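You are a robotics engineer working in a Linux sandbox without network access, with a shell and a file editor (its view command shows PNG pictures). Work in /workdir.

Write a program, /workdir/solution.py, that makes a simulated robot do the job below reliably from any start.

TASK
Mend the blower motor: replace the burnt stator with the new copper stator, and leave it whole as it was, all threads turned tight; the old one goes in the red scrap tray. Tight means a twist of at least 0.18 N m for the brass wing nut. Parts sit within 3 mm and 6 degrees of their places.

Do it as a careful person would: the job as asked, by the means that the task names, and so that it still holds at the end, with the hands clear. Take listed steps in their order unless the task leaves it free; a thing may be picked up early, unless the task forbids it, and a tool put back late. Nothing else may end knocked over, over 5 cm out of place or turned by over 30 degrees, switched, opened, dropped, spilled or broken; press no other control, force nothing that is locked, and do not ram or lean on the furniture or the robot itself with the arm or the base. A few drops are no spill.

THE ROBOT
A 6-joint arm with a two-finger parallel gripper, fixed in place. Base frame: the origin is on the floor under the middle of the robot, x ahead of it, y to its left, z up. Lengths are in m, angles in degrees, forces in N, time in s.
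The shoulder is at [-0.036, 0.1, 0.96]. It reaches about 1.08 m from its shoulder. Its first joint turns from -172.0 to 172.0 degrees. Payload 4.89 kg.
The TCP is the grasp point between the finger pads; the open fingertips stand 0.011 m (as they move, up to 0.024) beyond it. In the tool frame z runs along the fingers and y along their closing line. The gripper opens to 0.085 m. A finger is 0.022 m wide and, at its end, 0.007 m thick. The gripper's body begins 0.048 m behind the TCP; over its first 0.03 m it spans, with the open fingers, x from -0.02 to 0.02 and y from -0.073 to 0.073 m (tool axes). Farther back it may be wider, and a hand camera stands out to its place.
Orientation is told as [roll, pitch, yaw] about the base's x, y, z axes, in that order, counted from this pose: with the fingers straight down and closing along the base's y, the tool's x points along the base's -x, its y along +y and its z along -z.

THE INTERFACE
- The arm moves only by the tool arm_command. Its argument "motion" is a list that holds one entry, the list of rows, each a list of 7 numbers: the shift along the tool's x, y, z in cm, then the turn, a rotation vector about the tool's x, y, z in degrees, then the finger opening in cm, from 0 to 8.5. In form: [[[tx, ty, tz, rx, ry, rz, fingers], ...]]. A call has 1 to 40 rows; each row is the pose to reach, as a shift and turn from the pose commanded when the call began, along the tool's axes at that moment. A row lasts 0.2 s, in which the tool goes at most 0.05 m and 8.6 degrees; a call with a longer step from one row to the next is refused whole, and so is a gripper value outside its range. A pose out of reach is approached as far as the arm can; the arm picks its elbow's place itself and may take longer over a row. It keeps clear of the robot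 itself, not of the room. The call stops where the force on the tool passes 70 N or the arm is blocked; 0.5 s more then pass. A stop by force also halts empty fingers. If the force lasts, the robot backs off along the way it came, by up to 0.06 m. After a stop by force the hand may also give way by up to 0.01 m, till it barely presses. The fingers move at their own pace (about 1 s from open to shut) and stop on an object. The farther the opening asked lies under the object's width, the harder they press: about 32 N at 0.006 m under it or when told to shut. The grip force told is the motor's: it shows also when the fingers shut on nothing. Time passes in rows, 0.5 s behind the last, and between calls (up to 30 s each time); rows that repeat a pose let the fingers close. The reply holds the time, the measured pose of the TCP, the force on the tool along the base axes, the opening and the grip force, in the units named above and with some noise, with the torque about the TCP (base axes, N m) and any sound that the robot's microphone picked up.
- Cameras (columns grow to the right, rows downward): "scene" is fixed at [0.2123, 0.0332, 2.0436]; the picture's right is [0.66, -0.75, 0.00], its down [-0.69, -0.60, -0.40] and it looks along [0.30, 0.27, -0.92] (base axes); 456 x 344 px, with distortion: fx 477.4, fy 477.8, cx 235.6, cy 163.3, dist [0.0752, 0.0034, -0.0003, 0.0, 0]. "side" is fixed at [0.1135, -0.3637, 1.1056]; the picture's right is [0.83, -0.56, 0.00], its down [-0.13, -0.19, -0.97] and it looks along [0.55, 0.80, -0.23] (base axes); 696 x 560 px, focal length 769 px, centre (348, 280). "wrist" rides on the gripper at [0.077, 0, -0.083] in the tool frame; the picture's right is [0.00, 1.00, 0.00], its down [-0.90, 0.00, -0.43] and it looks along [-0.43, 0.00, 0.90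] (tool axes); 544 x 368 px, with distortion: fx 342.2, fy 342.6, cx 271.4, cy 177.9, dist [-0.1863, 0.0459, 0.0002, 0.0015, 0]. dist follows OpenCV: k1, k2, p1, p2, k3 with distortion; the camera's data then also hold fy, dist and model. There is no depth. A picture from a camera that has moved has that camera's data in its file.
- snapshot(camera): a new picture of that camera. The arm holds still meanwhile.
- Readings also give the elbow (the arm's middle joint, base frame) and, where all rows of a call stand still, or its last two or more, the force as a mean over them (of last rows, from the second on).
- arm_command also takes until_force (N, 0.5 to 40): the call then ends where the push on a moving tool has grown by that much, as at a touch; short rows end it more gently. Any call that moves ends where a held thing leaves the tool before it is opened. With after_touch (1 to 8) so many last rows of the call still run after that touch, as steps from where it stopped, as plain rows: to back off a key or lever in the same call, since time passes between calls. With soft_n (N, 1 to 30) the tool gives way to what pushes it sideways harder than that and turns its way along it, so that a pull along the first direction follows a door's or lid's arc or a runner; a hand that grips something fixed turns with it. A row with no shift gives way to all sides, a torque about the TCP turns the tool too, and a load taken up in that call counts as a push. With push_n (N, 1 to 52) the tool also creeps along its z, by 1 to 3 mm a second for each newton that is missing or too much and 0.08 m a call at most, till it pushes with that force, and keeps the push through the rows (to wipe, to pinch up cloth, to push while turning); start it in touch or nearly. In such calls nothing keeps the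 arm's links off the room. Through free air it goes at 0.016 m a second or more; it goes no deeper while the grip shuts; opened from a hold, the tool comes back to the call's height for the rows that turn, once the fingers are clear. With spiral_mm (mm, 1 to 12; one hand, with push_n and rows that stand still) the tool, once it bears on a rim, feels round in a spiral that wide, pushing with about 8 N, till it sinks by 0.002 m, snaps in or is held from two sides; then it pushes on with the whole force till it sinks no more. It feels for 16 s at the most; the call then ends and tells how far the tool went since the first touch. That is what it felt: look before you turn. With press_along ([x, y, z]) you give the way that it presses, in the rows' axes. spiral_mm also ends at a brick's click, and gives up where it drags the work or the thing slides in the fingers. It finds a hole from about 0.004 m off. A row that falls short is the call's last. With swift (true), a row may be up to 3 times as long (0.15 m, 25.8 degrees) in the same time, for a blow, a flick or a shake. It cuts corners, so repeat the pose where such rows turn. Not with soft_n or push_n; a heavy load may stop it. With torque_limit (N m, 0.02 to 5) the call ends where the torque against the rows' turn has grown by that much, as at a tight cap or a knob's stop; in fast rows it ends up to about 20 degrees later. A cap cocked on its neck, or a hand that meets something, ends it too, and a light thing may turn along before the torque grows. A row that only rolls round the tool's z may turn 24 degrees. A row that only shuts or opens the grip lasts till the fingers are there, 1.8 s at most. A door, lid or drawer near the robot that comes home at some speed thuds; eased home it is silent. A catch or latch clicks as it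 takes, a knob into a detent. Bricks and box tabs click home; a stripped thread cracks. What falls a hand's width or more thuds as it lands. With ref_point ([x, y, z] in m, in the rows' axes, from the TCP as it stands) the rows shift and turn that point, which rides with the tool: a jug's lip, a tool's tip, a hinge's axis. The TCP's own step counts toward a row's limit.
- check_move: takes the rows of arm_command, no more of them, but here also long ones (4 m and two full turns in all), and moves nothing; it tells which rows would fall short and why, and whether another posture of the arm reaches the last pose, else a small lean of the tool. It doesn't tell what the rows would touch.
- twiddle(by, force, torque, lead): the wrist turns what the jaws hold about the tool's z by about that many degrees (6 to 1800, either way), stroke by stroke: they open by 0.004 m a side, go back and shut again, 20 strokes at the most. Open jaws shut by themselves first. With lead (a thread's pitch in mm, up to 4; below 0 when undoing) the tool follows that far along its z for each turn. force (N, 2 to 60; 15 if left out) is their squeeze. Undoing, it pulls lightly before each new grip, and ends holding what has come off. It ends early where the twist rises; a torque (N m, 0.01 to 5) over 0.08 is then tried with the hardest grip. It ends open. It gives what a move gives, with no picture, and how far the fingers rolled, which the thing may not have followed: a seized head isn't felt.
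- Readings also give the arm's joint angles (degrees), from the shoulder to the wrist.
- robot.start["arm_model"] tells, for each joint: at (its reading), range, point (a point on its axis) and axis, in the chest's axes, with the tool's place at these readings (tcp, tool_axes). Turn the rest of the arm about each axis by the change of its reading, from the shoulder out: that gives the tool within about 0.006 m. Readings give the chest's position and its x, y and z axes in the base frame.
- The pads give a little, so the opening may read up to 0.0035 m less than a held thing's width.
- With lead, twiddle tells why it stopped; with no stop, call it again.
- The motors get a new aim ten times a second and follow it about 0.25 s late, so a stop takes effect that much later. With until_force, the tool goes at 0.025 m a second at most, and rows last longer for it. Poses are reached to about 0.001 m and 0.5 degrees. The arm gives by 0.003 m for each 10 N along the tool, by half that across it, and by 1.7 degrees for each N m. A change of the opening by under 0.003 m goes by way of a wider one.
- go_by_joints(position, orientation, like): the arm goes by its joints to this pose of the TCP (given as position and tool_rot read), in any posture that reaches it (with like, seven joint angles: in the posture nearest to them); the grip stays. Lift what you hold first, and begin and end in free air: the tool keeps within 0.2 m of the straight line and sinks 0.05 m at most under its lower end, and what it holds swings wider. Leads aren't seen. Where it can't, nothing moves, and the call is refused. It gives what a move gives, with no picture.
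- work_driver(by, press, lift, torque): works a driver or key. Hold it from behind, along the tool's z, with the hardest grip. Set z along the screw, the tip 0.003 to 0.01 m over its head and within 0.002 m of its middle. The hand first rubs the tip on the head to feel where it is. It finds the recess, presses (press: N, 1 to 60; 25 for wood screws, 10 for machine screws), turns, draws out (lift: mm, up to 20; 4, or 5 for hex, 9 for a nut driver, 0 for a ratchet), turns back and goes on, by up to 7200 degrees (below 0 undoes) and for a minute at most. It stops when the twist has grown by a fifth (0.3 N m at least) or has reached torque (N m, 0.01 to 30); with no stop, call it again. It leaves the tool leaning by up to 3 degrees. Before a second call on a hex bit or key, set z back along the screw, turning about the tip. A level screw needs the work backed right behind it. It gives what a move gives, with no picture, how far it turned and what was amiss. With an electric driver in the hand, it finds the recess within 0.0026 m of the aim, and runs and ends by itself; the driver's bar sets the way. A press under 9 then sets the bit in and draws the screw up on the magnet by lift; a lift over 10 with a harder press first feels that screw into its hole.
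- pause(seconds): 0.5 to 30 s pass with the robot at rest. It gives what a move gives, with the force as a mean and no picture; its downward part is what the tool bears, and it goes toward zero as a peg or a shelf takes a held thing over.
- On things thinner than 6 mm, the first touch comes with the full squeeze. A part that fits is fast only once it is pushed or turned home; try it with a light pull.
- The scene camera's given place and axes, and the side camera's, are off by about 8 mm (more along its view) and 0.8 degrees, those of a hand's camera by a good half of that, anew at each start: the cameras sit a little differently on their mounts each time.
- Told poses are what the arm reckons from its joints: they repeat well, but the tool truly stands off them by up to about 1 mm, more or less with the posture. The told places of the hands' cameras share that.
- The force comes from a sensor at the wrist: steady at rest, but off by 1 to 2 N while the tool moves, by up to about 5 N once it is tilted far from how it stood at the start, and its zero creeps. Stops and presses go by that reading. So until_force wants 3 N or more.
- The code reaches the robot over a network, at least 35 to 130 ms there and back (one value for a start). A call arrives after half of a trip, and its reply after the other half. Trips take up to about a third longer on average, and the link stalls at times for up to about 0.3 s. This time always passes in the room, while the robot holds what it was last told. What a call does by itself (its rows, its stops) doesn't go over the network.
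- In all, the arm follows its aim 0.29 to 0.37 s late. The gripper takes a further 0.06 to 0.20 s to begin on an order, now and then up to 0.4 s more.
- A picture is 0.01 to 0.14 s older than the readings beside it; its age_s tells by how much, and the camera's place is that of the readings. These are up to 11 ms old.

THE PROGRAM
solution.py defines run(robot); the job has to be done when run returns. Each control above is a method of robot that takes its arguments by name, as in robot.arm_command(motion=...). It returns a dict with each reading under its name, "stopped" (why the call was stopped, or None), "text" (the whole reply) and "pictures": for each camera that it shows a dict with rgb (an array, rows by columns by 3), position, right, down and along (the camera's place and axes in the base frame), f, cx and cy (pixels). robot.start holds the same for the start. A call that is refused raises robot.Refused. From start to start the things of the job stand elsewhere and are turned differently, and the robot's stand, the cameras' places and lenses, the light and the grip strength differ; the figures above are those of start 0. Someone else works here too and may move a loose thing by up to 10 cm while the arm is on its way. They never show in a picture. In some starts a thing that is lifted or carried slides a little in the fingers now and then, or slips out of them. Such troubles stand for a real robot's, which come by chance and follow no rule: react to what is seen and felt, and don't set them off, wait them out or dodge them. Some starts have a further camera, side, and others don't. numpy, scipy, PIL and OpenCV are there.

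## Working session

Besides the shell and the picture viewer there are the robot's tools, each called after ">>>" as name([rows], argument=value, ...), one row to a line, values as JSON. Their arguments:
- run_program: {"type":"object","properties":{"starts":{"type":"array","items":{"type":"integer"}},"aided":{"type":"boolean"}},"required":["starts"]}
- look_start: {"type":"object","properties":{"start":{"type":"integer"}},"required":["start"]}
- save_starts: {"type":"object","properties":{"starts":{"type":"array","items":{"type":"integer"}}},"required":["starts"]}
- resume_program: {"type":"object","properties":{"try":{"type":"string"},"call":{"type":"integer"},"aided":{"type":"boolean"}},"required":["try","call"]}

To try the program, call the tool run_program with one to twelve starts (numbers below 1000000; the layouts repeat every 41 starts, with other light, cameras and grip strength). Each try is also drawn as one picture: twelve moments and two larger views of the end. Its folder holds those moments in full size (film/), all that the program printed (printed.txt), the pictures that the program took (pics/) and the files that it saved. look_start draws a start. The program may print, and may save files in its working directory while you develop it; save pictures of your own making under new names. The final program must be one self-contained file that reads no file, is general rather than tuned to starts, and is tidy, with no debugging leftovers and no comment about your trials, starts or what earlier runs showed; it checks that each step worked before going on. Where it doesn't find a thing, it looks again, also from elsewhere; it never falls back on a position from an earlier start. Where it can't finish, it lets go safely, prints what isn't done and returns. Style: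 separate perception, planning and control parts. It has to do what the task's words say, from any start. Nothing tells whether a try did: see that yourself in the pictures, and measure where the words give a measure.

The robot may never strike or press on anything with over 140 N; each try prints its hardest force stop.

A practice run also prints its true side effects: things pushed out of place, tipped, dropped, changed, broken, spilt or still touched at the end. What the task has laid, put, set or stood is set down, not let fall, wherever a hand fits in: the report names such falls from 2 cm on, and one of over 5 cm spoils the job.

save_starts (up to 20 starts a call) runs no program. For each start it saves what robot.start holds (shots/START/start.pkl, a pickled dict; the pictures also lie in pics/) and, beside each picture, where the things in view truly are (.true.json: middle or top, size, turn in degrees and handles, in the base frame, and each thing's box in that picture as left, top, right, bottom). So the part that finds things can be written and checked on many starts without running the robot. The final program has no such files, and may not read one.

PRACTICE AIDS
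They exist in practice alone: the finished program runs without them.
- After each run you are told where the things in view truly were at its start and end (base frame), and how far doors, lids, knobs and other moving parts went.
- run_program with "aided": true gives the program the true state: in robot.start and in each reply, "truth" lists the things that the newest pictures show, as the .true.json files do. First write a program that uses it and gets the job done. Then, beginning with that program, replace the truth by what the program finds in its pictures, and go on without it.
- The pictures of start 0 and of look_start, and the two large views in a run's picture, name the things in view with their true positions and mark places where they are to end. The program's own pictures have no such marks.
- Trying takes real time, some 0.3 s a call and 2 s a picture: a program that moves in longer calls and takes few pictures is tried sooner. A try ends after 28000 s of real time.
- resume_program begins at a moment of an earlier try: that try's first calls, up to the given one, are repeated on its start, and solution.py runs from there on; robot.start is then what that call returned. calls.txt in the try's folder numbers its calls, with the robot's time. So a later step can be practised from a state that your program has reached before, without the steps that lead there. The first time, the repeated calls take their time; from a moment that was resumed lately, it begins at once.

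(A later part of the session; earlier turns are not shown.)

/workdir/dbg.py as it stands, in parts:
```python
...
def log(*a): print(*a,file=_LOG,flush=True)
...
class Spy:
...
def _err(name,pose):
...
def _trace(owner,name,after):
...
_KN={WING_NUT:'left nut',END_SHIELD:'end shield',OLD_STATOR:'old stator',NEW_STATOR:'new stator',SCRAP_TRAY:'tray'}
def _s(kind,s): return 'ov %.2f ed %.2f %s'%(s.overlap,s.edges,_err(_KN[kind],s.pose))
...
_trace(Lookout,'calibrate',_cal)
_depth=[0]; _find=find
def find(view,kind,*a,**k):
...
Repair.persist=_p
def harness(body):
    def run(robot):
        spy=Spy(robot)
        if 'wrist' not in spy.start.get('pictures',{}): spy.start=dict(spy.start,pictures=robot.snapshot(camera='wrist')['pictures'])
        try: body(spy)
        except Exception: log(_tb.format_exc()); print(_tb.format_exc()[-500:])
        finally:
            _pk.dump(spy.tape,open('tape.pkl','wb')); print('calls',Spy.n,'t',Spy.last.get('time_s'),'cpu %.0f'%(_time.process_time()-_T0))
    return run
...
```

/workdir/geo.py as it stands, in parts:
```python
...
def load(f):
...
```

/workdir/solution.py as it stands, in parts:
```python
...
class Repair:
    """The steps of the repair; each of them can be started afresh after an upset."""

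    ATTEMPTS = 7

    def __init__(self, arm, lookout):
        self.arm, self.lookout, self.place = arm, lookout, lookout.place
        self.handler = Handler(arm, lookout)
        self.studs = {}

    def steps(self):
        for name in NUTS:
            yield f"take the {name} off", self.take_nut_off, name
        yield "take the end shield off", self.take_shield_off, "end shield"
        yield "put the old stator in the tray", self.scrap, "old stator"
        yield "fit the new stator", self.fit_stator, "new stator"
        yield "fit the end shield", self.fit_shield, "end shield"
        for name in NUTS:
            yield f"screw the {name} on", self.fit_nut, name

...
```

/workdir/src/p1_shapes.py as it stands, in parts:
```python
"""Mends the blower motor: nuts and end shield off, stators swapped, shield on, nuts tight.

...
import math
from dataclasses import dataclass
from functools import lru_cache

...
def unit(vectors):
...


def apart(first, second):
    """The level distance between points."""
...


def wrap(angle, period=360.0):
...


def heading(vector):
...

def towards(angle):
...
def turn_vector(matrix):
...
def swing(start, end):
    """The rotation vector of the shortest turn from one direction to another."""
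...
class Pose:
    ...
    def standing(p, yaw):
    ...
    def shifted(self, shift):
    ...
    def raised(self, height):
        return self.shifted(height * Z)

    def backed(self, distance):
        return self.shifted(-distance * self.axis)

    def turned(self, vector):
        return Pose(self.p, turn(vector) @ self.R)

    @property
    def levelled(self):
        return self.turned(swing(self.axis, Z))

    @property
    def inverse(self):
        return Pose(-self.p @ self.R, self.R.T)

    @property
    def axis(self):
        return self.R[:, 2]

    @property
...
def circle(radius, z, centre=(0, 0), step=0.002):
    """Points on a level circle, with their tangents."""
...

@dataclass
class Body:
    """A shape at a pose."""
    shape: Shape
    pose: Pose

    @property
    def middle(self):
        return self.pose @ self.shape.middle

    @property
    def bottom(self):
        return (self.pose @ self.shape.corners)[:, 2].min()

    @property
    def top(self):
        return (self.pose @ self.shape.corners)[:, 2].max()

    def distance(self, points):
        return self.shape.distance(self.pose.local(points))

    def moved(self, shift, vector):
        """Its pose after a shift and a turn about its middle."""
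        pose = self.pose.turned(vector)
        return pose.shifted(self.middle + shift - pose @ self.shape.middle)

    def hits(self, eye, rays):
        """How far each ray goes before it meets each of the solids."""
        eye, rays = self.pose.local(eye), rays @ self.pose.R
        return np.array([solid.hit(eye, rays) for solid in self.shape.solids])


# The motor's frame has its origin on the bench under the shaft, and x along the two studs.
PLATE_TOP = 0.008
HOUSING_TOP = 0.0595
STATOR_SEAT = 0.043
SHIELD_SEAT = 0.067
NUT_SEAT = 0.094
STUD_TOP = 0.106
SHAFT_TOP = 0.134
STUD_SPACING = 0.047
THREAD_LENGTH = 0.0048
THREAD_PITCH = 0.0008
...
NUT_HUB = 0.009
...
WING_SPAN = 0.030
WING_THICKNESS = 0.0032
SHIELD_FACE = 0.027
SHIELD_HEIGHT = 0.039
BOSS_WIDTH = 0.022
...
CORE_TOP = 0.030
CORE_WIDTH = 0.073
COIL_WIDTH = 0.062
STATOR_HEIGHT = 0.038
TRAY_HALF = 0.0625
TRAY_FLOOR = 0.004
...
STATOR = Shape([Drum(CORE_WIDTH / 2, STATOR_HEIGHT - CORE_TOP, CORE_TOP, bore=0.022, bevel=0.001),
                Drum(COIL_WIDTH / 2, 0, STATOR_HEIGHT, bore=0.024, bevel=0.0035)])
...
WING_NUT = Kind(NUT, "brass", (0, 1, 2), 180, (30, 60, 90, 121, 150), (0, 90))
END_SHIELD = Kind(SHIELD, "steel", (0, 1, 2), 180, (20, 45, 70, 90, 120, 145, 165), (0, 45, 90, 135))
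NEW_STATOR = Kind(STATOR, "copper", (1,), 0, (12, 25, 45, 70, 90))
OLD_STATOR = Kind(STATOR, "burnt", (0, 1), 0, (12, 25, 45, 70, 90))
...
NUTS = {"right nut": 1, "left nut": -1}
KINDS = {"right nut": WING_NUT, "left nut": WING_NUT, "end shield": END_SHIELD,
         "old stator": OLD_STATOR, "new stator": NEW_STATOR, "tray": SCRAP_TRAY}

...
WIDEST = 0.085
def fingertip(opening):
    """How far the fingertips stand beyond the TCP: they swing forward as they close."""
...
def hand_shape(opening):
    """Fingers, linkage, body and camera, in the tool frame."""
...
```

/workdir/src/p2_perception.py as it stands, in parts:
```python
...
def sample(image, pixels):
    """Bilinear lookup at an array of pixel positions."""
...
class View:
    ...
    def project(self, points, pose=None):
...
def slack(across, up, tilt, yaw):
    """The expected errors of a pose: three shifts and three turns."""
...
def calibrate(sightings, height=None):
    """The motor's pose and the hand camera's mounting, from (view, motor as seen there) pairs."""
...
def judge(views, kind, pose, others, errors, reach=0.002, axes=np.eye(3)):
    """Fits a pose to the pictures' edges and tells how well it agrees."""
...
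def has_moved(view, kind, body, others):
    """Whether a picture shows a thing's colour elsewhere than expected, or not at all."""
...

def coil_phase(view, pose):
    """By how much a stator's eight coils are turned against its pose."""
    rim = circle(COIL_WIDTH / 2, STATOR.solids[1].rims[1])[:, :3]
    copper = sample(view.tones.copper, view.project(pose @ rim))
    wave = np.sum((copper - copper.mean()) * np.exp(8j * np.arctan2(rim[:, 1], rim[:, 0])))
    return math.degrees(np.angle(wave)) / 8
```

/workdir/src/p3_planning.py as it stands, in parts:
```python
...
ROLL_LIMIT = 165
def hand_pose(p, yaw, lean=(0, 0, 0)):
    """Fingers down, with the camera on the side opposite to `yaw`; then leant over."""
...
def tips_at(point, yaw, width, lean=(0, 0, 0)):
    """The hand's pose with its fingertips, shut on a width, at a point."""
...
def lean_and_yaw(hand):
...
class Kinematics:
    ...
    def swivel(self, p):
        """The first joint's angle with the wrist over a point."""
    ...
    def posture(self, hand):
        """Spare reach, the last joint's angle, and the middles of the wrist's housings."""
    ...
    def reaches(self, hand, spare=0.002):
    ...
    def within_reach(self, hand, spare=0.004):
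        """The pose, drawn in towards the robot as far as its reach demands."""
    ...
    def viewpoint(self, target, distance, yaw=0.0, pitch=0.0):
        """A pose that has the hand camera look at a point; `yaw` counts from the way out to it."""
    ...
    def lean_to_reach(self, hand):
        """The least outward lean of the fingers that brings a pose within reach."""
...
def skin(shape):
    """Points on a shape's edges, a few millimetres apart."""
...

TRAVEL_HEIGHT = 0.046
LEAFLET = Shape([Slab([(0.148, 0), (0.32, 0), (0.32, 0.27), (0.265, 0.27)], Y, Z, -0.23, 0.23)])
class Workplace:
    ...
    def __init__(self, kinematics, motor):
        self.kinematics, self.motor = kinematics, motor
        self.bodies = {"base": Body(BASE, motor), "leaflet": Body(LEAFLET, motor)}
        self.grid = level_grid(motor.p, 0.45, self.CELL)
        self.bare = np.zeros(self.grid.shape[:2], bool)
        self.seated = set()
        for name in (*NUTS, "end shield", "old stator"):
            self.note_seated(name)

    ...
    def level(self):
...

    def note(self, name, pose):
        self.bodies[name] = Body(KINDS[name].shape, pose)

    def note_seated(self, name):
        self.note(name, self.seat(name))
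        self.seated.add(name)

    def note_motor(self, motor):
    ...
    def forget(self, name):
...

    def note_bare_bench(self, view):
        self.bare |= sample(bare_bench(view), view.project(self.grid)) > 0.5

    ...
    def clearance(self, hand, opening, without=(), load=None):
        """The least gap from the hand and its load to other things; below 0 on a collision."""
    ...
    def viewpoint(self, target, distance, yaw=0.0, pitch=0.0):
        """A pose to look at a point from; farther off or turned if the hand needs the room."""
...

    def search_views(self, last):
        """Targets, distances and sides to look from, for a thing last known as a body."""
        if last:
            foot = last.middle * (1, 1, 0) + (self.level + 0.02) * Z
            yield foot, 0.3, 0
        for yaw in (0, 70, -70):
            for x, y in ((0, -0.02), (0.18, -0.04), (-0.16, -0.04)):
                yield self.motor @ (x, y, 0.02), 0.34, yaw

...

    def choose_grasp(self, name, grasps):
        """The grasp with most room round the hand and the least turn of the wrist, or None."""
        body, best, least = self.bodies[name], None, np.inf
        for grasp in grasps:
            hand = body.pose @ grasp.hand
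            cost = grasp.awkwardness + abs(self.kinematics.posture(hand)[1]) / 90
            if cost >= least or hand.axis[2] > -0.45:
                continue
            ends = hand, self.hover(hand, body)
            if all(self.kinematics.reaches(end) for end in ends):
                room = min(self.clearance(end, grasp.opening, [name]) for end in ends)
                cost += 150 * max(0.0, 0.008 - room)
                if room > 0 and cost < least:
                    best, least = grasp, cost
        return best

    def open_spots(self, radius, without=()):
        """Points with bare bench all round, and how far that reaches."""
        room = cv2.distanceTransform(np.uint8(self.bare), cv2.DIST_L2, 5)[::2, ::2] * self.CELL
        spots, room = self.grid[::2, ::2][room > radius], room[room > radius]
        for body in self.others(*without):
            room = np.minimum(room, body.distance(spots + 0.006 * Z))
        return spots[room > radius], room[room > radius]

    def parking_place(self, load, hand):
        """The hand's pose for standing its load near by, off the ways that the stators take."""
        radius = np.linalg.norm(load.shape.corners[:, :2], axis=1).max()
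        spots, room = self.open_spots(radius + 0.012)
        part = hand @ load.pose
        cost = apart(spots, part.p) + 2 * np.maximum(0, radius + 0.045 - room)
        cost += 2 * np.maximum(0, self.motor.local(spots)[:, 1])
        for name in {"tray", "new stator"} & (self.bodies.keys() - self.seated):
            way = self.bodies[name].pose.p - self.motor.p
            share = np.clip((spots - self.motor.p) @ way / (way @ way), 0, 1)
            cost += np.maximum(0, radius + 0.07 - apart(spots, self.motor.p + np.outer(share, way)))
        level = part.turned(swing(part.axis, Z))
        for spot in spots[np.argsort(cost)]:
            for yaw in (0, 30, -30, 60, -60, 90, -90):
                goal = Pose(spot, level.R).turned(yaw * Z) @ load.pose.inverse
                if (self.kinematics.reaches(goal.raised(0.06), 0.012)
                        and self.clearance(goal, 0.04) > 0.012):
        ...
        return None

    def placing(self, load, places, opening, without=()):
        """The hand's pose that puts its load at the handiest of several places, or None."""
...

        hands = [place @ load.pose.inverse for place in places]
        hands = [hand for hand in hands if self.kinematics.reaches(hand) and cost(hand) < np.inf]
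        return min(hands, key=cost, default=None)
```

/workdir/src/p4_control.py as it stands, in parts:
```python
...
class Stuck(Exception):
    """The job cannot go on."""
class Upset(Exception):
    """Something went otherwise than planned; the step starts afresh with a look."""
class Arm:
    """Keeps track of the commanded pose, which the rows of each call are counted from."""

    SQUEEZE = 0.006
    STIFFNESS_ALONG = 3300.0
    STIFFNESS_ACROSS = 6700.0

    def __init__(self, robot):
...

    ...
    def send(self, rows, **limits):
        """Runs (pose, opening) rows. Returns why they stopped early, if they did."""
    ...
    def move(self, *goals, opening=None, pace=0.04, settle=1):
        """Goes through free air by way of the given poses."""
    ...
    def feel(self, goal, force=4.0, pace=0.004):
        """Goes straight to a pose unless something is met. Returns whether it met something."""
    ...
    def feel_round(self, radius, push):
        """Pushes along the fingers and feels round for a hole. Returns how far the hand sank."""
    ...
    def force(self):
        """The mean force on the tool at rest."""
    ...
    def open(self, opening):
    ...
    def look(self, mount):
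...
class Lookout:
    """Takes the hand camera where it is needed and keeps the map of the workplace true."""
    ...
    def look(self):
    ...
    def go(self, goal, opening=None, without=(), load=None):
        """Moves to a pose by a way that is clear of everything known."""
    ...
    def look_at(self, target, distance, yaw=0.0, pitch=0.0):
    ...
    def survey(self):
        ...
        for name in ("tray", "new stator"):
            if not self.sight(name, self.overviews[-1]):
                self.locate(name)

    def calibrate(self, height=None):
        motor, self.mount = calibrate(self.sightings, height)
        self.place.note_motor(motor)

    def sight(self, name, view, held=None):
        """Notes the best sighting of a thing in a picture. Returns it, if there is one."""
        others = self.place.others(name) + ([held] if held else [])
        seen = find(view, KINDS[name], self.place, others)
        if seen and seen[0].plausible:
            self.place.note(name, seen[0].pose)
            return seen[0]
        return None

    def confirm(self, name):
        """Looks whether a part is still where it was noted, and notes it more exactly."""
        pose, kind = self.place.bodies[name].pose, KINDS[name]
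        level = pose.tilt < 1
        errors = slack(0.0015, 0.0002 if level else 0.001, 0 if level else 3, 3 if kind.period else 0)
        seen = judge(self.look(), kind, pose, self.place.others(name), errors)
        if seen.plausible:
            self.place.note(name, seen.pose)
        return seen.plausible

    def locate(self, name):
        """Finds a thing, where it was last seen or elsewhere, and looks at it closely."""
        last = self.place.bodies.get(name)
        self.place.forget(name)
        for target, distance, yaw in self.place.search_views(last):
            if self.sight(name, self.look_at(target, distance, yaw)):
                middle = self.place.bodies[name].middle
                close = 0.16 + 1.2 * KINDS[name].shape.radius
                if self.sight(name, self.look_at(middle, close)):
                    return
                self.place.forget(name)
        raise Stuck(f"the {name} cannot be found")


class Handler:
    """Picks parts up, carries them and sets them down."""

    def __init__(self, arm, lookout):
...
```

```bash
cd /workdir && python3 - <<'E'
p='src/p3_planning.py'; s=open(p).read()
a=s.index("@dataclass\nclass Grasp"); b=s.index("TRAVEL_HEIGHT = 0.046")
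s=s[:a]+'''@dataclass
class Grasp:
    """The hand's pose in a part's frame, the width it holds and its opening before."""
    hand: Pose
    width: float
    opening: float
    awkwardness: float = 0.0


def lean_limit(hand):
    """How far the fingers may lean near the bench: less if that brings the camera down."""
    return 40 if hand.R[2, 0] < 0 else 55


def grasps_from_above(height, width, opening, step):
    return [Grasp(tips_at(height * Z, yaw, width), width, opening) for yaw in range(0, 360, step)]


def grasps_round(height, width, opening, yaws, depths, offsets=(0,), most=180):
    """Grasps from all round level lines through a part's axis.

    The fingertips pass the line by one of the depths, the first being best. A grasp is
    awkward as far as the hand cannot lean enough to stand the part upright with it.
    """
    grasps = []
    for yaw, lean, (rank, passed), offset in itertools.product(
            yaws, range(-most, most + 1, 15), enumerate(depths), offsets):
        hand = (hand_pose(height * Z, yaw, lean * towards(yaw + 90))
                @ Pose((offset, 0, passed - fingertip(width))))
        short = max(0, abs(lean) - lean_limit(hand))
        grasps.append(Grasp(hand, width, opening, 2 + short / 8 + 0.4 * (rank + bool(offset))))
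    return grasps


WING_GRASPS = grasps_from_above(NUT_HUB + 0.001, WING_THICKNESS, 0.02, 180)
BOSS_GRASPS = grasps_from_above(SHIELD_FACE + 0.002, BOSS_WIDTH, 0.045, 15)
CORE_GRASPS = grasps_from_above(CORE_TOP - 0.0065, CORE_WIDTH, WIDEST, 15)
COIL_GRASPS = grasps_from_above(CORE_TOP + 0.002, COIL_WIDTH, 0.078, 15)
STATOR_GRASPS = (grasps_round(STATOR_HEIGHT / 2, CORE_WIDTH, WIDEST, range(0, 360, 15), (0.008,), most=135)
                 + [replace(grasp, awkwardness=3) for grasp in COIL_GRASPS])

# A part can be put in its place with a fitting grasp; a moving grasp only gets it to a better spot.
FITTING_GRASPS = {WING_NUT: WING_GRASPS, END_SHIELD: BOSS_GRASPS, NEW_STATOR: CORE_GRASPS,
                  OLD_STATOR: CORE_GRASPS + COIL_GRASPS}
MOVING_GRASPS = {
    WING_NUT: grasps_round(0.012, WING_SPAN - 0.0015, 0.042, (90, 270), (0.005, 0.002), (0, -0.007, 0.007))
    + grasps_round(0.0135, WING_THICKNESS, 0.016, (0, 180), (0.002, 0, -0.002), most=45),
    END_SHIELD: grasps_round(0.035, BOSS_WIDTH, 0.04, range(0, 360, 15), (0.004, 0.001), most=45)
    + grasps_round(SHIELD_FACE / 2, SHIELD_WIDTH, WIDEST,
                   [yaw for yaw in range(0, 360, 15) if abs(wrap(yaw, 180)) <= 60], (0.008,)),
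    NEW_STATOR: STATOR_GRASPS, OLD_STATOR: STATOR_GRASPS}

'''+s[b:]

s=s.replace('''        self.seated = set()
        for name in (*NUTS''','''        self.seated, self.last_seen = set(), {}
        for name in (*NUTS''')
s=s.replace('''    def note(self, name, pose):
        self.bodies[name] = Body(KINDS[name].shape, pose)
''','''    def note(self, name, pose):
        """Notes a thing's pose; of two that look alike, the one nearer to what it was before."""
        before = self.last_seen.get(name)
        if before and KINDS[name].period and before.pose.R[:, 0] @ pose.R[:, 0] < 0:
            pose = pose @ Pose.standing((0, 0, 0), 180)
        self.bodies[name] = self.last_seen[name] = Body(KINDS[name].shape, pose)
''')
s=s.replace('''    def note_bare_bench(self, view):''','''    def stands_on_bench(self, name):
        body = self.bodies[name]
        return body.pose.tilt < 0.1 and abs(body.bottom - self.level) < 0.002

    def is_on_stud(self, name):
        pose, seat = self.bodies[name].pose, self.seat(name)
        return pose.tilt < 10 and apart(pose.p, seat.p) < 0.003 and abs(pose.p[2] - seat.p[2]) < 0.008

    def is_in_tray(self, name):
        body = self.bodies[name]
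        local = self.bodies["tray"].pose.local(body.pose @ body.shape.corners)
        return abs(local[:, :2]).max() < TRAY_HALF and local[:, 2].min() < TRAY_FLOOR + 0.004

    def is_over_shaft(self, body):
        return apart(body.middle, self.motor.p) < 0.03 and body.bottom > self.level + 0.03

    def note_bare_bench(self, view):''')
s=s.replace('''    def search_views(self, last):
        """Targets, distances and sides to look from, for a thing last known as a body."""
        if last:
            foot = last.middle * (1, 1, 0) + (self.level + 0.02) * Z
            yield foot, 0.3, 0
''','''    def close_views(self, name):
        """Two poses from which the camera sees as much as it can of a thing, from different sides."""
        body, options = self.bodies[name], []
        for yaw in (45, -45, 0, 90, -90, 135, -135):
            hand = self.viewpoint(body.middle, 0.16 + 1.2 * body.shape.radius, yaw)
            eye = (hand @ self.kinematics.camera).p
            rays = body.pose @ skin(body.shape) - eye
            blocked = np.min([other.hits(eye, unit(rays)).min(axis=0) for other in self.others(name)], 0)
            hidden = np.mean(blocked < np.linalg.norm(rays, axis=1) - 0.004)
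            options.append((hidden + abs(abs(yaw) - 45) / 900, unit(body.middle - eye), hand))
        first, second = min(itertools.combinations(options, 2), key=lambda pair: (
            pair[0][0] + pair[1][0] + 3 * max(0.0, 0.5 - np.linalg.norm(pair[0][1] - pair[1][1]))))
        return first[2], second[2]

    def search_views(self, name):
        """Targets, distances and sides to look from for a thing that is not where it was."""
        if name in self.last_seen:
            yield self.last_seen[name].middle * (1, 1, 0) + (self.level + 0.02) * Z, 0.33, 0
''')
a=s.index("    def choose_grasp(self"); b=s.index("    def open_spots(")
s=s[:a]+'''    def choose_grasp(self, name, grasps):
        """The handiest grasp that the arm reaches and that leaves room round the hand, or None."""
        body, options = self.bodies[name], []
        for grasp in grasps:
            hand = body.pose @ grasp.hand
            lean = 180 - hand.tilt
            if lean < 60 and self.kinematics.reaches(hand):
                roll = abs(self.kinematics.posture(hand)[1])
                options.append((grasp.awkwardness + lean / 40 + roll / 120, grasp, hand))
        best, least = None, np.inf
        for cost, grasp, hand in sorted(options, key=lambda option: option[0]):
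            if cost >= least:
                break
            hover = self.hover(hand, body)
            if (self.kinematics.reaches(hover, 0)
                    and gap(Body(hand_shape(round(grasp.width + 0.003, 3)), hand), body) > 0.0003):
                room = min(self.clearance(end, grasp.opening, [name]) for end in (hand, hover))
                cost += 200 * max(0.0, 0.008 - room)
                if room > 0 and cost < least:
                    best, least = grasp, cost
        return best

'''+s[b:]
a=s.index("    def parking_place(self"); b=s.index("    def placing(")
s=s[:a]+'''    def parking_place(self, load, opening, hand):
        """The hand's pose for standing its load as upright as it can, near by and out of the way."""
        radius = np.linalg.norm(load.shape.corners[:, :2], axis=1).max()
        spots, room = self.open_spots(radius + 0.012)
        cost = apart(spots, hand @ load.middle) + 2 * np.maximum(0, radius + 0.045 - room)
        cost += 2 * np.maximum(0, self.motor.local(spots)[:, 1])
        for name in {"tray", "new stator"} & (self.bodies.keys() - self.seated):
            way = self.bodies[name].pose.p - self.motor.p
            share = np.clip((spots - self.motor.p) @ way / (way @ way), 0, 1)
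            cost += np.maximum(0, radius + 0.07 - apart(spots, self.motor.p + np.outer(share, way)))
        lean, yaw = lean_and_yaw(load.pose.inverse)
        lean = unit(lean) * min(np.linalg.norm(lean), lean_limit(load.pose.inverse))
        down = hand_pose((0, 0, 0), yaw, lean).turned((lean_and_yaw(hand)[1] - yaw) * Z)
        part = Body(load.shape, down @ load.pose)
        lowest = min(part.bottom, Body(hand_shape(opening), down).bottom - 0.0012)
        down = down.shifted(-np.r_[part.middle[:2], lowest])
        for spot in spots[np.argsort(cost)]:
            for yaw in sorted(range(-180, 180, 30), key=abs):
                goal = Pose.standing(spot, yaw) @ down
                if (all(self.kinematics.reaches(pose, 0.004) for pose in (goal, goal.backed(0.08)))
                        and self.kinematics.reaches(hand_pose(spot + 0.1 * Z, heading(spot)), 0.012)
                        and self.clearance(goal, opening) > 0.012):
                    return goal
        return None

'''+s[b:]
s=s.replace('''        hands = [place @ load.pose.inverse for place in places]
        hands = [hand for hand in hands if self.kinematics.reaches(hand) and cost(hand) < np.inf]
        return min(hands, key=cost, default=None)''','''        hands = [place @ load.pose.inverse for place in places]
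        hands = [hand for hand in hands if self.kinematics.reaches(hand) and cost(hand) < np.inf]
        return min(hands, key=cost, default=None)''')
open(p,'w').write(s)
p='src/p1_shapes.py'; s=open(p).read()
s=s.replace("from dataclasses import dataclass","from dataclasses import dataclass, replace")
s=s.replace("SHIELD_FACE = 0.027","SHIELD_WIDTH = 0.0804\nSHIELD_FACE = 0.027")
s=s.replace('''    @property
    def levelled(self):
        return self.turned(swing(self.axis, Z))

''','')
open(p,'w').write(s)

p='src/p4_control.py'; s=open(p).read()
s=s.replace('''    STIFFNESS_ALONG = 3300.0
    STIFFNESS_ACROSS = 6700.0
''','')
a=s.index("    def calibrate(self, height=None):")
s=s[:a]
s=s.replace('''            if not self.sight(name, self.overviews[-1]):
                self.locate(name)
''','''            seen = find(self.overviews[-1], KINDS[name], self.place, self.place.others())
            if seen and seen[0].plausible:
                self.place.note(name, seen[0].pose)
            else:
                self.locate(name)
''')
s+='''    def calibrate(self, height=None):
        motor, self.mount = calibrate(self.sightings, height)
        self.place.note_motor(motor)

    def examine(self, name):
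        """Looks at a noted thing from two sides. Notes it exactly, or forgets it if it is not there."""
        place, kind, views = self.place, KINDS[name], []
        for hand in sorted(place.close_views(name), key=lambda hand: apart(hand.p, self.arm.aim.p)):
            self.go(hand, WIDEST)
            views.append(self.look())
        point = place.bodies[name].middle
        place.forget(name)
        seen = identify(views, kind, point, place.others(), place.level)
        if np.linalg.norm(seen.pose @ kind.shape.middle - point) > 0.4 * kind.shape.radius:
            seen = identify(views, kind, seen.pose @ kind.shape.middle, place.others(), place.level)
        if seen.plausible:
            phase = coil_phase(views, seen.pose) if kind is NEW_STATOR else 0
            place.note(name, seen.pose @ Pose.standing((0, 0, 0), phase))
        return seen.plausible

    def locate(self, name):
        """Finds a thing, where it was last seen or else anywhere on the bench."""
        place = self.place
        if name in place.bodies and self.examine(name):
            return
        for target, distance, yaw in list(place.search_views(name)):
            view = self.look_at(target, distance, yaw)
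            for seen in find(view, KINDS[name], place, place.others())[:2]:
                place.note(name, seen.pose)
                if self.examine(name):
                    return
        raise Stuck(f"the {name} cannot be found")

    def confirm(self, name, held=None):
        """Looks whether a thing is still where it was noted, and notes it more exactly."""
        view, kind, body = self.look(), KINDS[name], self.place.bodies[name]
        others = self.place.others(name) + ([held] if held else [])
        if has_moved(view, kind, body, others):
            self.place.forget(name)
            raise Upset(f"the {name} is not where it was")
        errors = slack(0.001, 0, 0, 2 * bool(kind.period))
        self.place.note(name, judge([view], kind, body.pose, others, errors).pose)


class Handler:
    """Picks parts up, carries them and sets them down."""

    def __init__(self, arm, lookout):
        self.arm, self.lookout, self.kinematics = arm, lookout, arm.kinematics
        self.name = self.load = self.grasp = None

    @property
    def place(self):
        return self.lookout.place

    @property
    def part(self):
        """The held part, in the base frame."""
        return Body(self.load.shape, self.arm.pose @ self.load.pose)

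    def take(self, name, grasp):
        """Closes the fingers, which stand round a part, and takes it off the map."""
        self.place.seated.discard(name)
        if not self.arm.grip(grasp.width, min(0.003, 0.6 * grasp.width)):
            self.arm.open(grasp.opening)
            raise Upset(f"the fingers missed the {name}")
        self.name, self.grasp = name, grasp
        self.load = Body(KINDS[name].shape, grasp.hand.inverse)
        self.place.forget(name)

    def pick(self, name, grasp):
        """Takes hold of a located part, looking again on the way in, and lifts it."""
        arm, place = self.arm, self.place
        loose = name not in place.seated

        def hand():
            return place.bodies[name].pose @ grasp.hand

        self.lookout.go(place.hover(hand(), place.bodies[name]), grasp.opening)
        if loose:
            self.lookout.confirm(name)
            arm.move(place.hover(hand(), place.bodies[name]), settle=0)
        if arm.feel(hand(), pace=0.005) and np.linalg.norm(arm.aim.p - hand().p) > 0.003:
            place.seated.discard(name)
            raise Upset(f"the fingers met something on the way to the {name}")
        if loose:
            self.lookout.confirm(name)
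        arm.move(hand())
        self.take(name, grasp)
        self.lift()

    def lift(self):
        """Draws the part off the shaft, or back along the fingers until it is clear of the bench."""
        part, place, hand = self.part, self.place, self.arm.aim
        if place.is_over_shaft(part):
            goal = hand.raised(max(0.0, place.level + SHAFT_TOP - part.bottom) + 0.006)
        else:
            goal = hand.backed(max(0.02, place.level + TRAVEL_HEIGHT - part.bottom) / -hand.axis[2])
        if self.arm.feel(self.kinematics.within_reach(goal, 0), force=20, pace=0.005):
            self.arm.feel(hand, force=30)
            self.let_go()
            raise Upset("the part is caught")

    def look_at_load(self):
        """Measures how the part sits in the fingers."""
        view, hand, kind = self.lookout.look(), self.arm.pose, KINDS[self.name]
        errors = np.array([0.001, 0.0002, 0.0007, 0, 1.5, 1.5 * (kind is END_SHIELD)])
        seen = judge([view], kind, self.part.pose, self.place.others(), errors, axes=hand.R)
        self.load = Body(self.load.shape, hand.inverse @ seen.pose)

    def carry(self, hand):
        self.lookout.go(self.kinematics.within_reach(hand, 0), load=self.load)

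    def let_go(self):
        """Opens the fingers and draws them back."""
        part, arm = self.part, self.arm
        self.place.note(self.name, part.pose)
        self.name = self.load = None
        arm.open(self.grasp.opening)
        arm.move(self.kinematics.within_reach(self.place.hover(arm.aim, part), 0), pace=0.015)

    def set_down(self, hand):
        """Lowers the part from over a place until it stands there. Returns whether it does."""
        if not self.arm.feel(hand.raised(0.006), force=3, pace=0.005):
            self.arm.feel(hand.raised(-0.003), force=3, pace=0.0012)
        if self.arm.aim.p[2] > hand.p[2] + 0.006:
            self.arm.move(hand.raised(TRAVEL_HEIGHT), pace=0.015)
            return False
        self.let_go()
        return True

    def park(self):
        """Stands the part on a free spot of the bench."""
        for _ in range(4):
            hand = self.place.parking_place(self.load, self.grasp.opening, self.arm.aim)
            if hand is None:
                break
            spot = hand @ self.load.middle
            self.carry(hand.raised(TRAVEL_HEIGHT))
            if self.set_down(hand):
                return
            self.place.bare &= apart(self.place.grid, spot) > 0.05
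        raise Stuck(f"there is no free spot for the {self.name}")

    def pick_anyhow(self, name):
        """Picks a located part up. Returns whether the grasp is one to fit it with."""
        for grasps in (FITTING_GRASPS, MOVING_GRASPS):
            grasp = self.place.choose_grasp(name, grasps[KINDS[name]])
            if grasp:
                self.pick(name, grasp)
                return grasps is FITTING_GRASPS
        self.place.seated.discard(name)
        raise Upset(f"there is no way to grasp the {name}")

    def fetch(self, name):
        """Takes a located part in a fitting grasp, first standing it on a better spot if need be."""
        for _ in range(4):
            if self.pick_anyhow(name):
                return
            self.park()
            self.lookout.locate(name)
        raise Upset(f"the {name} does not come to stand upright")

    def put_aside(self, name):
        """Takes a located part to a free spot, unless it stands on the bench already."""
        if not self.place.stands_on_bench(name):
            self.pick_anyhow(name)
            self.park()

    def press_home(self, name, top, opening):
        """Presses a fitted part down with the fingertips. Returns how far it stands over its seat."""
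        arm, yaw = self.arm, lean_and_yaw(self.arm.aim)[1]
        hand = tips_at(self.place.seat(name) @ (top * Z), yaw, opening)
        arm.move(hand.raised(0.015), opening=opening, pace=0.015)
        arm.feel(hand.raised(-0.006), force=12, pace=0.0015)
        height = arm.pose.p[2] - hand.p[2]
        arm.move(hand.raised(0.06), pace=0.015)
        return height

    def recover(self):
        """After an upset: frees the hand and draws it back."""
        arm = self.arm
        if self.name and not arm.held_width:
            self.place.note(self.name, self.part.pose)
            self.place.forget(self.name)
            self.name = self.load = None
        if self.name:
            self.lift()
            self.park()
        else:
            arm.open(max(arm.opening, min(arm.width + 0.008, WIDEST), 0.016))
            arm.feel(self.kinematics.within_reach(arm.aim.backed(0.05), 0), force=20, pace=0.005)


class NutTurner:
    """Turns a wing nut on its stud in half turns, letting go for the way back."""

    OPEN = 0.036
    STRADDLE = 0.009
    OVER_STUD = STUD_TOP - NUT_SEAT - 0.0004
    TIGHT = 0.32

    def __init__(self, arm, stud, wings, rise):
        """`wings` is the direction of the nut's wings and `rise` its height over its seat."""
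        self.arm, self.stud, self.rise = arm, np.array(stud, float), rise
        top = tips_at(self.stud + (NUT_HUB + THREAD_LENGTH + 0.004) * Z, 0, 0)
        self.lean = arm.kinematics.lean_to_reach(top)
        self.ahead = arm.kinematics.swivel(self.stud)
        self.yaw = self.ahead + wrap(wings - self.ahead, 180)

    def hand(self, lift=0.0):
        """The hand's pose on the wings: over the hub, and never so low as to pinch the stud."""
        height = max(self.rise + NUT_HUB + 0.001, self.OVER_STUD) + lift
        return tips_at(self.stud + height * Z, self.yaw, WING_THICKNESS, self.lean)

    def clear(self):
        return self.arm.kinematics.within_reach(self.hand(lift=0.04))

    def sweep(self, by, opening, step=22.5):
        """Rows that turn the hand; with shut fingers, it follows the thread."""
        count = math.ceil(abs(by) / step - 1e-6)
        rows = []
        for _ in range(count):
            self.yaw += by / count
            self.rise += 0 if opening else THREAD_PITCH * by / count / 360
            rows.append((self.hand(), opening))
        return rows

    def room(self, direction):
        """How far the hand may turn in one stroke."""
        return min(180.0, ROLL_LIMIT - direction * (self.yaw - self.ahead))

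    def grip(self, direction, room):
        """Shuts the fingers on the wings, half a turn back if the stroke needs that room."""
        rows = []
        if self.room(direction) < room:
            rows = [(self.hand(), self.OPEN)] + self.sweep(-180 * direction, self.OPEN)
            rows.append((self.hand(), self.OPEN))
        self.arm.send(rows + [(self.hand(), 0.0)] * 2)
        if not 0.0005 < self.arm.width < WING_THICKNESS + 0.0015:
            raise Upset("the fingers missed the nut's wings")

    def find_hub(self):
        """Lowers the fingers astride the wings onto the hub, which tells the nut's height."""
        self.arm.move(self.hand(lift=0.005), opening=self.STRADDLE, pace=0.01, settle=4)
        if not self.arm.feel(self.hand(lift=-0.007), force=3, pace=0.0012):
            raise Upset("the nut is not on its stud")
        self.rise = (self.arm.pose @ (fingertip(WING_THICKNESS) * Z))[2] - NUT_HUB - self.stud[2]
        self.arm.move(self.hand())

    def is_held_down(self):
        """Pulls at the gripped nut to see whether the thread holds it."""
        before = self.arm.force()[2]
        self.arm.move(self.hand(lift=0.0025))
        held = self.arm.force()[2] < before - 3
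        if held:
            self.arm.move(self.hand())
        return held

    def undo(self):
        """Unscrews the nut and ends holding it."""
        for _ in range(22):
            self.grip(1, 145)
            self.arm.send(self.sweep(self.room(1), 0) + [(self.hand(), 0.0)])
            if self.rise > THREAD_LENGTH - 0.0008 and not self.is_held_down():
                return
            self.rise = min(self.rise, THREAD_LENGTH)
        raise Upset("the nut does not come off")

    def run_down(self):
        """Screws the nut down until it is nearly on its seat, or meets resistance."""
        checked = False
        while self.rise > 0.0004 + 1e-6:
            stroke = min(180.0, (self.rise - 0.0004) / THREAD_PITCH * 360)
            self.grip(-1, min(stroke, 145))
            rows = self.sweep(-min(stroke, self.room(-1)), 0)
            if self.arm.send(rows + rows[-1:], torque_limit=0.22):
                self.yaw = self.ahead + wrap(lean_and_yaw(self.arm.pose)[1] - self.ahead)
                break
            if not checked and self.rise < THREAD_LENGTH - 0.001:
                checked = True
                if not self.is_held_down():
                    self.arm.feel(self.hand(), force=3, pace=0.0012)
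                    raise Upset("the nut has not taken the thread")

    def nudge(self, by):
        """Turns by a small step. Returns the twist that the nut then bears."""
        self.arm.send(self.sweep(by, 0))
        return self.arm.reply["torque"][2]

    def tighten(self, most):
        """Turns on in small steps, by `most` at the most. Returns whether the nut is tight."""
        zero = self.arm.twist()
        self.grip(-1, most)
        start, twist = self.yaw, 0.0
        while twist < self.TIGHT and start - self.yaw < most:
            twist = self.nudge(-2.5 if twist < 0.13 else -1.5) - zero
        tight = twist >= self.TIGHT
        for _ in range(5):
            if twist > 0.1:
                twist = self.nudge(1.5) - zero
        return tight

    def withdraw(self):
        self.arm.open(0.02)
        self.arm.move(self.clear())
'''
open(p,'w').write(s)

p='src/p2_perception.py'; s=open(p).read()
a=s.index("def coil_phase")
s=s[:a]+'''def coil_phase(views, pose):
    """By how much a stator's eight coils are turned against its pose."""
    rim = circle(COIL_WIDTH / 2, STATOR.solids[1].rims[1])[:, :3]
    copper = np.mean([sample(view.tones.copper, view.project(pose @ rim)) for view in views], axis=0)
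    wave = np.sum((copper - copper.mean()) * np.exp(8j * np.arctan2(rim[:, 1], rim[:, 0])))
    return math.degrees(np.angle(wave)) / 8
'''
open(p,'w').write(s)
E
cat > src/p5_job.py <<'E'


# ======================================================================================
# The job
# ======================================================================================

class Repair:
    """The steps of the repair; each of them can be started afresh after an upset."""

    ATTEMPTS = 8

    def __init__(self, robot):
        self.arm = Arm(robot)
        self.lookout = Lookout(self.arm)
        self.handler = Handler(self.arm, self.lookout)
        self.turners = {}
        self.height_felt = False

    @property
    def place(self):
        return self.lookout.place

    def steps(self):
        return [("find the motor, the tray and the new stator", self.lookout.survey),
                *((f"take the {name} off", partial(self.take_nut_off, name)) for name in NUTS),
                ("take the end shield off", self.take_shield_off),
                ("put the old stator in the tray", self.scrap_old_stator),
                ("fit the new stator", self.fit_new_stator),
                ("fit the end shield", self.fit_shield),
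                *((f"screw the {name} on", partial(self.fit_nut, name)) for name in NUTS),
                ("tighten the nuts", self.tighten_nuts),
                ("check the finished work", self.inspect)]

    def persist(self, title, step):
        for attempt in range(self.ATTEMPTS):
            try:
                if attempt:
                    self.handler.recover()
                return step()
            except Upset as upset:
                print(f"{title}: {upset}; starting the step again")
                self.turners.clear()
        raise Stuck("the same step goes wrong again and again")

    def locate_if_loose(self, name):
        if name not in self.place.seated:
            self.lookout.locate(name)

    def reach_nut(self, name):
        """Puts the fingers astride the wings of a nut that was seen on its stud."""
        pose, stud = self.place.bodies[name].pose, self.place.seat(name).p
        turner = self.turners[name] = NutTurner(self.arm, stud, pose.yaw, pose.p[2] - stud[2])
        self.lookout.go(turner.clear(), turner.STRADDLE)
        turner.find_hub()
        return turner

    def take_nut_off(self, name):
        place, handler = self.place, self.handler
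        self.lookout.locate(name)
        if not place.is_on_stud(name):
            return handler.put_aside(name)
        turner = self.reach_nut(name)
        if not self.height_felt:
            self.height_felt = True
            self.lookout.calibrate(place.level + turner.rise)
            turner.stud, turner.rise = place.seat(name).p, 0.0
        turner.undo()
        handler.take(name, WING_GRASPS[0])
        handler.lift()
        handler.park()

    def take_shield_off(self):
        self.locate_if_loose("end shield")
        self.handler.put_aside("end shield")

    def scrap_old_stator(self, name="old stator"):
        place, handler, lookout = self.place, self.handler, self.lookout
        lookout.locate("tray")
        self.locate_if_loose(name)
        if place.is_in_tray(name) and not place.choose_grasp(name, FITTING_GRASPS[OLD_STATOR]):
            return
        handler.fetch(name)
        floor = place.bodies["tray"].pose.raised(TRAY_FLOOR)
        hand = place.placing(handler.load, [floor.turned(yaw * Z) for yaw in range(0, 360, 15)],
                             handler.grasp.opening)
        if hand is None:
            raise Upset("the hand has no room in the tray")
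        handler.carry(hand.raised(TRAVEL_HEIGHT))
        lookout.confirm("tray", handler.part)
        if not handler.set_down(hand):
            raise Upset("something is in the way in the tray")
        lookout.locate(name)
        if not place.is_in_tray(name):
            raise Upset("the old stator is not in the tray")

    def lower_over_shaft(self, seat, gap):
        """Lowers the held part along the shaft, feeling its way, to a gap over its seat."""
        arm, handler = self.arm, self.handler
        above = seat.raised(self.place.level + SHAFT_TOP + 0.006 - seat.p[2])
        handler.carry(above @ handler.load.pose.inverse)
        handler.look_at_load()
        arm.move(above @ handler.load.pose.inverse)
        height = (seat @ handler.load.pose.inverse).p[2] + gap
        for _ in range(4):
            arm.feel(arm.aim.raised(height - arm.aim.p[2]), force=4, pace=0.0025)
            if arm.pose.p[2] < height + 0.004:
                return handler.let_go()
            if arm.feel_round(0.003, 8) < 0.0015:
                break
        raise Upset("the part does not go down to its seat")

    def check_seat(self, name, top, opening):
        if abs(self.handler.press_home(name, top, opening)) > 0.0018:
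            raise Upset(f"the {name} does not sit right")
        self.place.note_seated(name)

    def fit_new_stator(self, name="new stator"):
        """The palm would meet the shaft, so the stator is let go just over its seat."""
        place, handler, gap = self.place, self.handler, 0.0055
        self.lookout.locate(name)
        handler.fetch(name)
        seats = [place.seat(name).raised(gap + 0.002).turned(yaw * Z) for yaw in range(0, 360, 45)]
        hand = place.placing(handler.load, seats, WIDEST)
        if hand is None:
            raise Upset("the hand has no room at the motor")
        self.lower_over_shaft((hand @ handler.load.pose).raised(-gap - 0.002), gap)
        self.check_seat(name, STATOR_HEIGHT, 0.048)

    def fit_shield(self, name="end shield"):
        place, handler = self.place, self.handler
        self.lookout.locate(name)
        handler.fetch(name)
        seat = place.seat(name)
        if not self.arm.kinematics.reaches(seat @ handler.load.pose.inverse):
            seat = seat.turned(180 * Z)
        self.lower_over_shaft(seat, -0.001)
        self.check_seat(name, SHIELD_FACE, 0.045)

    def start_nut(self, name):
        """Lowers the held nut onto its stud, down to where the thread begins."""
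        arm, handler, stud = self.arm, self.handler, self.place.seat(name).p
        turner = NutTurner(arm, stud, arm.kinematics.swivel(stud) + 60, THREAD_LENGTH)
        handler.carry(turner.hand(lift=0.02))
        handler.look_at_load()
        held = (turner.hand() @ handler.load.pose).p
        goal = turner.hand().shifted(stud + THREAD_LENGTH * Z - held)
        arm.move(arm.kinematics.within_reach(goal.raised(0.011), 0))
        arm.feel(goal.raised(-0.002), force=3, pace=0.0012)
        for _ in range(2):
            if arm.pose.p[2] > goal.p[2] + 0.002:
                arm.feel_round(0.004, 6)
        if arm.pose.p[2] > goal.p[2] + 0.002:
            raise Upset("the nut does not go onto its stud")
        self.place.note(name, handler.part.pose)
        handler.name = handler.load = None
        arm.open(turner.STRADDLE)
        turner.find_hub()
        if abs(turner.rise - THREAD_LENGTH) > 0.002:
            raise Upset("the nut does not sit on the thread")
        turner.rise = THREAD_LENGTH
        self.turners[name] = turner
        return turner

    def fit_nut(self, name):
        self.lookout.locate(name)
        if self.place.is_on_stud(name):
            turner = self.reach_nut(name)
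        else:
            self.handler.fetch(name)
            turner = self.start_nut(name)
        turner.run_down()
        turner.withdraw()
        self.place.note_seated(name)

    def return_to_nut(self, name):
        if name not in self.turners:
            self.lookout.locate(name)
            return self.reach_nut(name)
        turner = self.turners[name]
        self.lookout.go(turner.clear(), 0.02)
        self.arm.move(turner.hand(lift=0.01), settle=0)
        if self.arm.feel(turner.hand(), pace=0.003):
            raise Upset("the fingers met the nut")
        return turner

    def tighten_nuts(self):
        """By turns and a little at a time, so that the shield stays level."""
        tight_in_a_row = 0
        for name in list(NUTS) * 12:
            turner = self.return_to_nut(name)
            tight_in_a_row = tight_in_a_row + 1 if turner.tighten(60) else 0
            turner.withdraw()
            if tight_in_a_row > len(NUTS):
                return
        raise Stuck("the nuts do not get tight")

    def inspect(self):
        place, lookout = self.place, self.lookout
        for name in ("tray", "old stator"):
            lookout.locate(name)
        if not place.is_in_tray("old stator"):
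            self.scrap_old_stator()
        lookout.locate("end shield")
        shield, seat = place.bodies["end shield"].pose, place.seat("end shield")
        if np.linalg.norm(shield.p - seat.p) > 0.003 or shield.tilt > 4:
            raise Stuck("the end shield is not in its place")

    def stand_clear(self):
        """Puts down what the hand holds and raises it."""
        arm = self.arm
        try:
            self.handler.recover()
        except (Stuck, Upset):
            if arm.held_width:
                arm.feel(arm.aim.raised(-0.2), force=3, pace=0.005)
                arm.open(arm.width + 0.012)
        arm.feel(arm.kinematics.within_reach(arm.aim.raised(0.08)), force=20, pace=0.005)


def run(robot):
    repair = Repair(robot)
    steps = repair.steps()
    try:
        while steps:
            repair.persist(*steps[0])
            steps.pop(0)
        print("Done: the new stator is in, both nuts are tight and the old stator is in the tray.")
    except (Stuck, robot.Refused) as trouble:
        print(f"Stopping, as {trouble}. Not done: {'; '.join(title for title, _ in steps)}.")
    with suppress(Upset, robot.Refused):
        repair.stand_clear()
E
python3 - <<'E'
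p='/workdir/src/p1_shapes.py'; s=open(p).read()
s=s.replace("from dataclasses import","from contextlib import suppress\nfrom dataclasses import").replace("import lru_cache","import lru_cache, partial")
open(p,'w').write(s)
p='/workdir/dbg.py'; s=open(p).read()
a=s.index("_depth=[0]"); b=s.index("def harness")
s=s[:a]+'''_depth=[0]; _find=find; _identify=identify
def find(view,kind,*a,**k):
    _depth[0]+=1; r=_find(view,kind,*a,**k); _depth[0]-=1
    log('FIND',_KN[kind],*[_s(kind,s)+';' for s in r[:2]]); return r
def identify(views,kind,*a,**k):
    _depth[0]+=1; r=_identify(views,kind,*a,**k); _depth[0]-=1
    if not _depth[0]: log('IDENT',Spy.n,_KN[kind],_s(kind,r))
    return r
_trace(globals(),'judge',lambda r,view,kind,*a,**k: _depth[0] or log('JUDGE',Spy.n,_KN[kind],_s(kind,r)))
_trace(globals(),'coil_phase',lambda r,views,pose: log('PHASE',_err('new stator',pose@Pose.standing((0,0,0),r))))
_trace(Handler,'look_at_load',lambda r,s,*a: log('LOAD',s.name,((s.load.pose.p-s.grasp.hand.inverse.p)*1000).round(2),turn_vector(s.load.pose.R@s.grasp.hand.R).round(1)))
_trace(Handler,'press_home',lambda r,s,n,*a: log('PRESS',n,'%.2f'%(r*1000)))
_trace(Handler,'take',lambda r,s,n,g: log('TOOK',n,'lean %.0f in part %.0f w %.4f/%.4f'%(180-s.arm.aim.tilt,180-g.hand.tilt,s.arm.width,g.width)))
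_trace(NutTurner,'find_hub',lambda r,s: log('HUB %.2f'%(s.rise*1000)))
_TQ=[]
_trace(NutTurner,'nudge',lambda r,s,*a: _TQ.append('%.0f:%.2f'%(-s.rise/THREAD_PITCH*360,r)))
def _tight(r,s,*a): log('TIGHT',r,'yaw %.0f'%wrap(s.yaw-Spy.lookout.place.motor.yaw,180),*(_TQ if max(float(x.split(':')[1]) for x in _TQ)>0.13 else [_TQ[0],_TQ[-1]])); _TQ.clear()
_trace(NutTurner,'tighten',_tight)
_trace(Arm,'feel_round',lambda r,s,*a: log('SPIRAL %.1f'%(r*1000),s.reply['text'].split('first touch')[-1][:32],(s.reply['stopped'] or '')[17:60]))
_trace(Upset,'__init__',lambda r,s,*a: log('UPSET',Spy.n,*a))
_trace(Stuck,'__init__',lambda r,s,*a: log('STUCK',Spy.n,*a))
_persist=Repair.persist
def _p(s,title,step): log('STEP',title,'call',Spy.n,'t',Spy.last['time_s']); return _persist(s,title,step)
Repair.persist=_p
'''+s[b:]
open(p,'w').write(s)
E
./build.sh dbg.py; time python3 -c "exec(open('dev.py').read()); print({k.tone:len(v) for k,v in MOVING_GRASPS.items()})"; sed -n '/def survey/,/def calibrate/p' src/p4_control.py | tail -20
```

```text
2024 solution.py
{'brass': 342, 'steel': 786, 'copper': 480, 'burnt': 480}
            target = motor.p + 0.075 * Z + side * aside
            self.arm.move(self.kinematics.viewpoint(target, 0.21 + pitch / 800, yaw, pitch))
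            view = self.look()
            seen = find_motor(view, motor.p)
            if seen is not None:
                self.sightings.append((view, seen))
        if len(self.sightings) < 4:
            raise Stuck("the motor cannot be seen clearly")
        self.calibrate()
        self.overviews.append(self.look_at(self.place.motor @ (0.1, -0.1, 0), 0.42))
        for view in self.overviews:
            self.place.note_bare_bench(view)
        for name in ("tray", "new stator"):
            seen = find(self.overviews[-1], KINDS[name], self.place, self.place.others())
            if seen and seen[0].plausible:
                self.place.note(name, seen[0].pose)
            else:
                self.locate(name)

    def calibrate(self, height=None):
real	0m1.099s
user	0m0.910s
sys	0m0.087s
```

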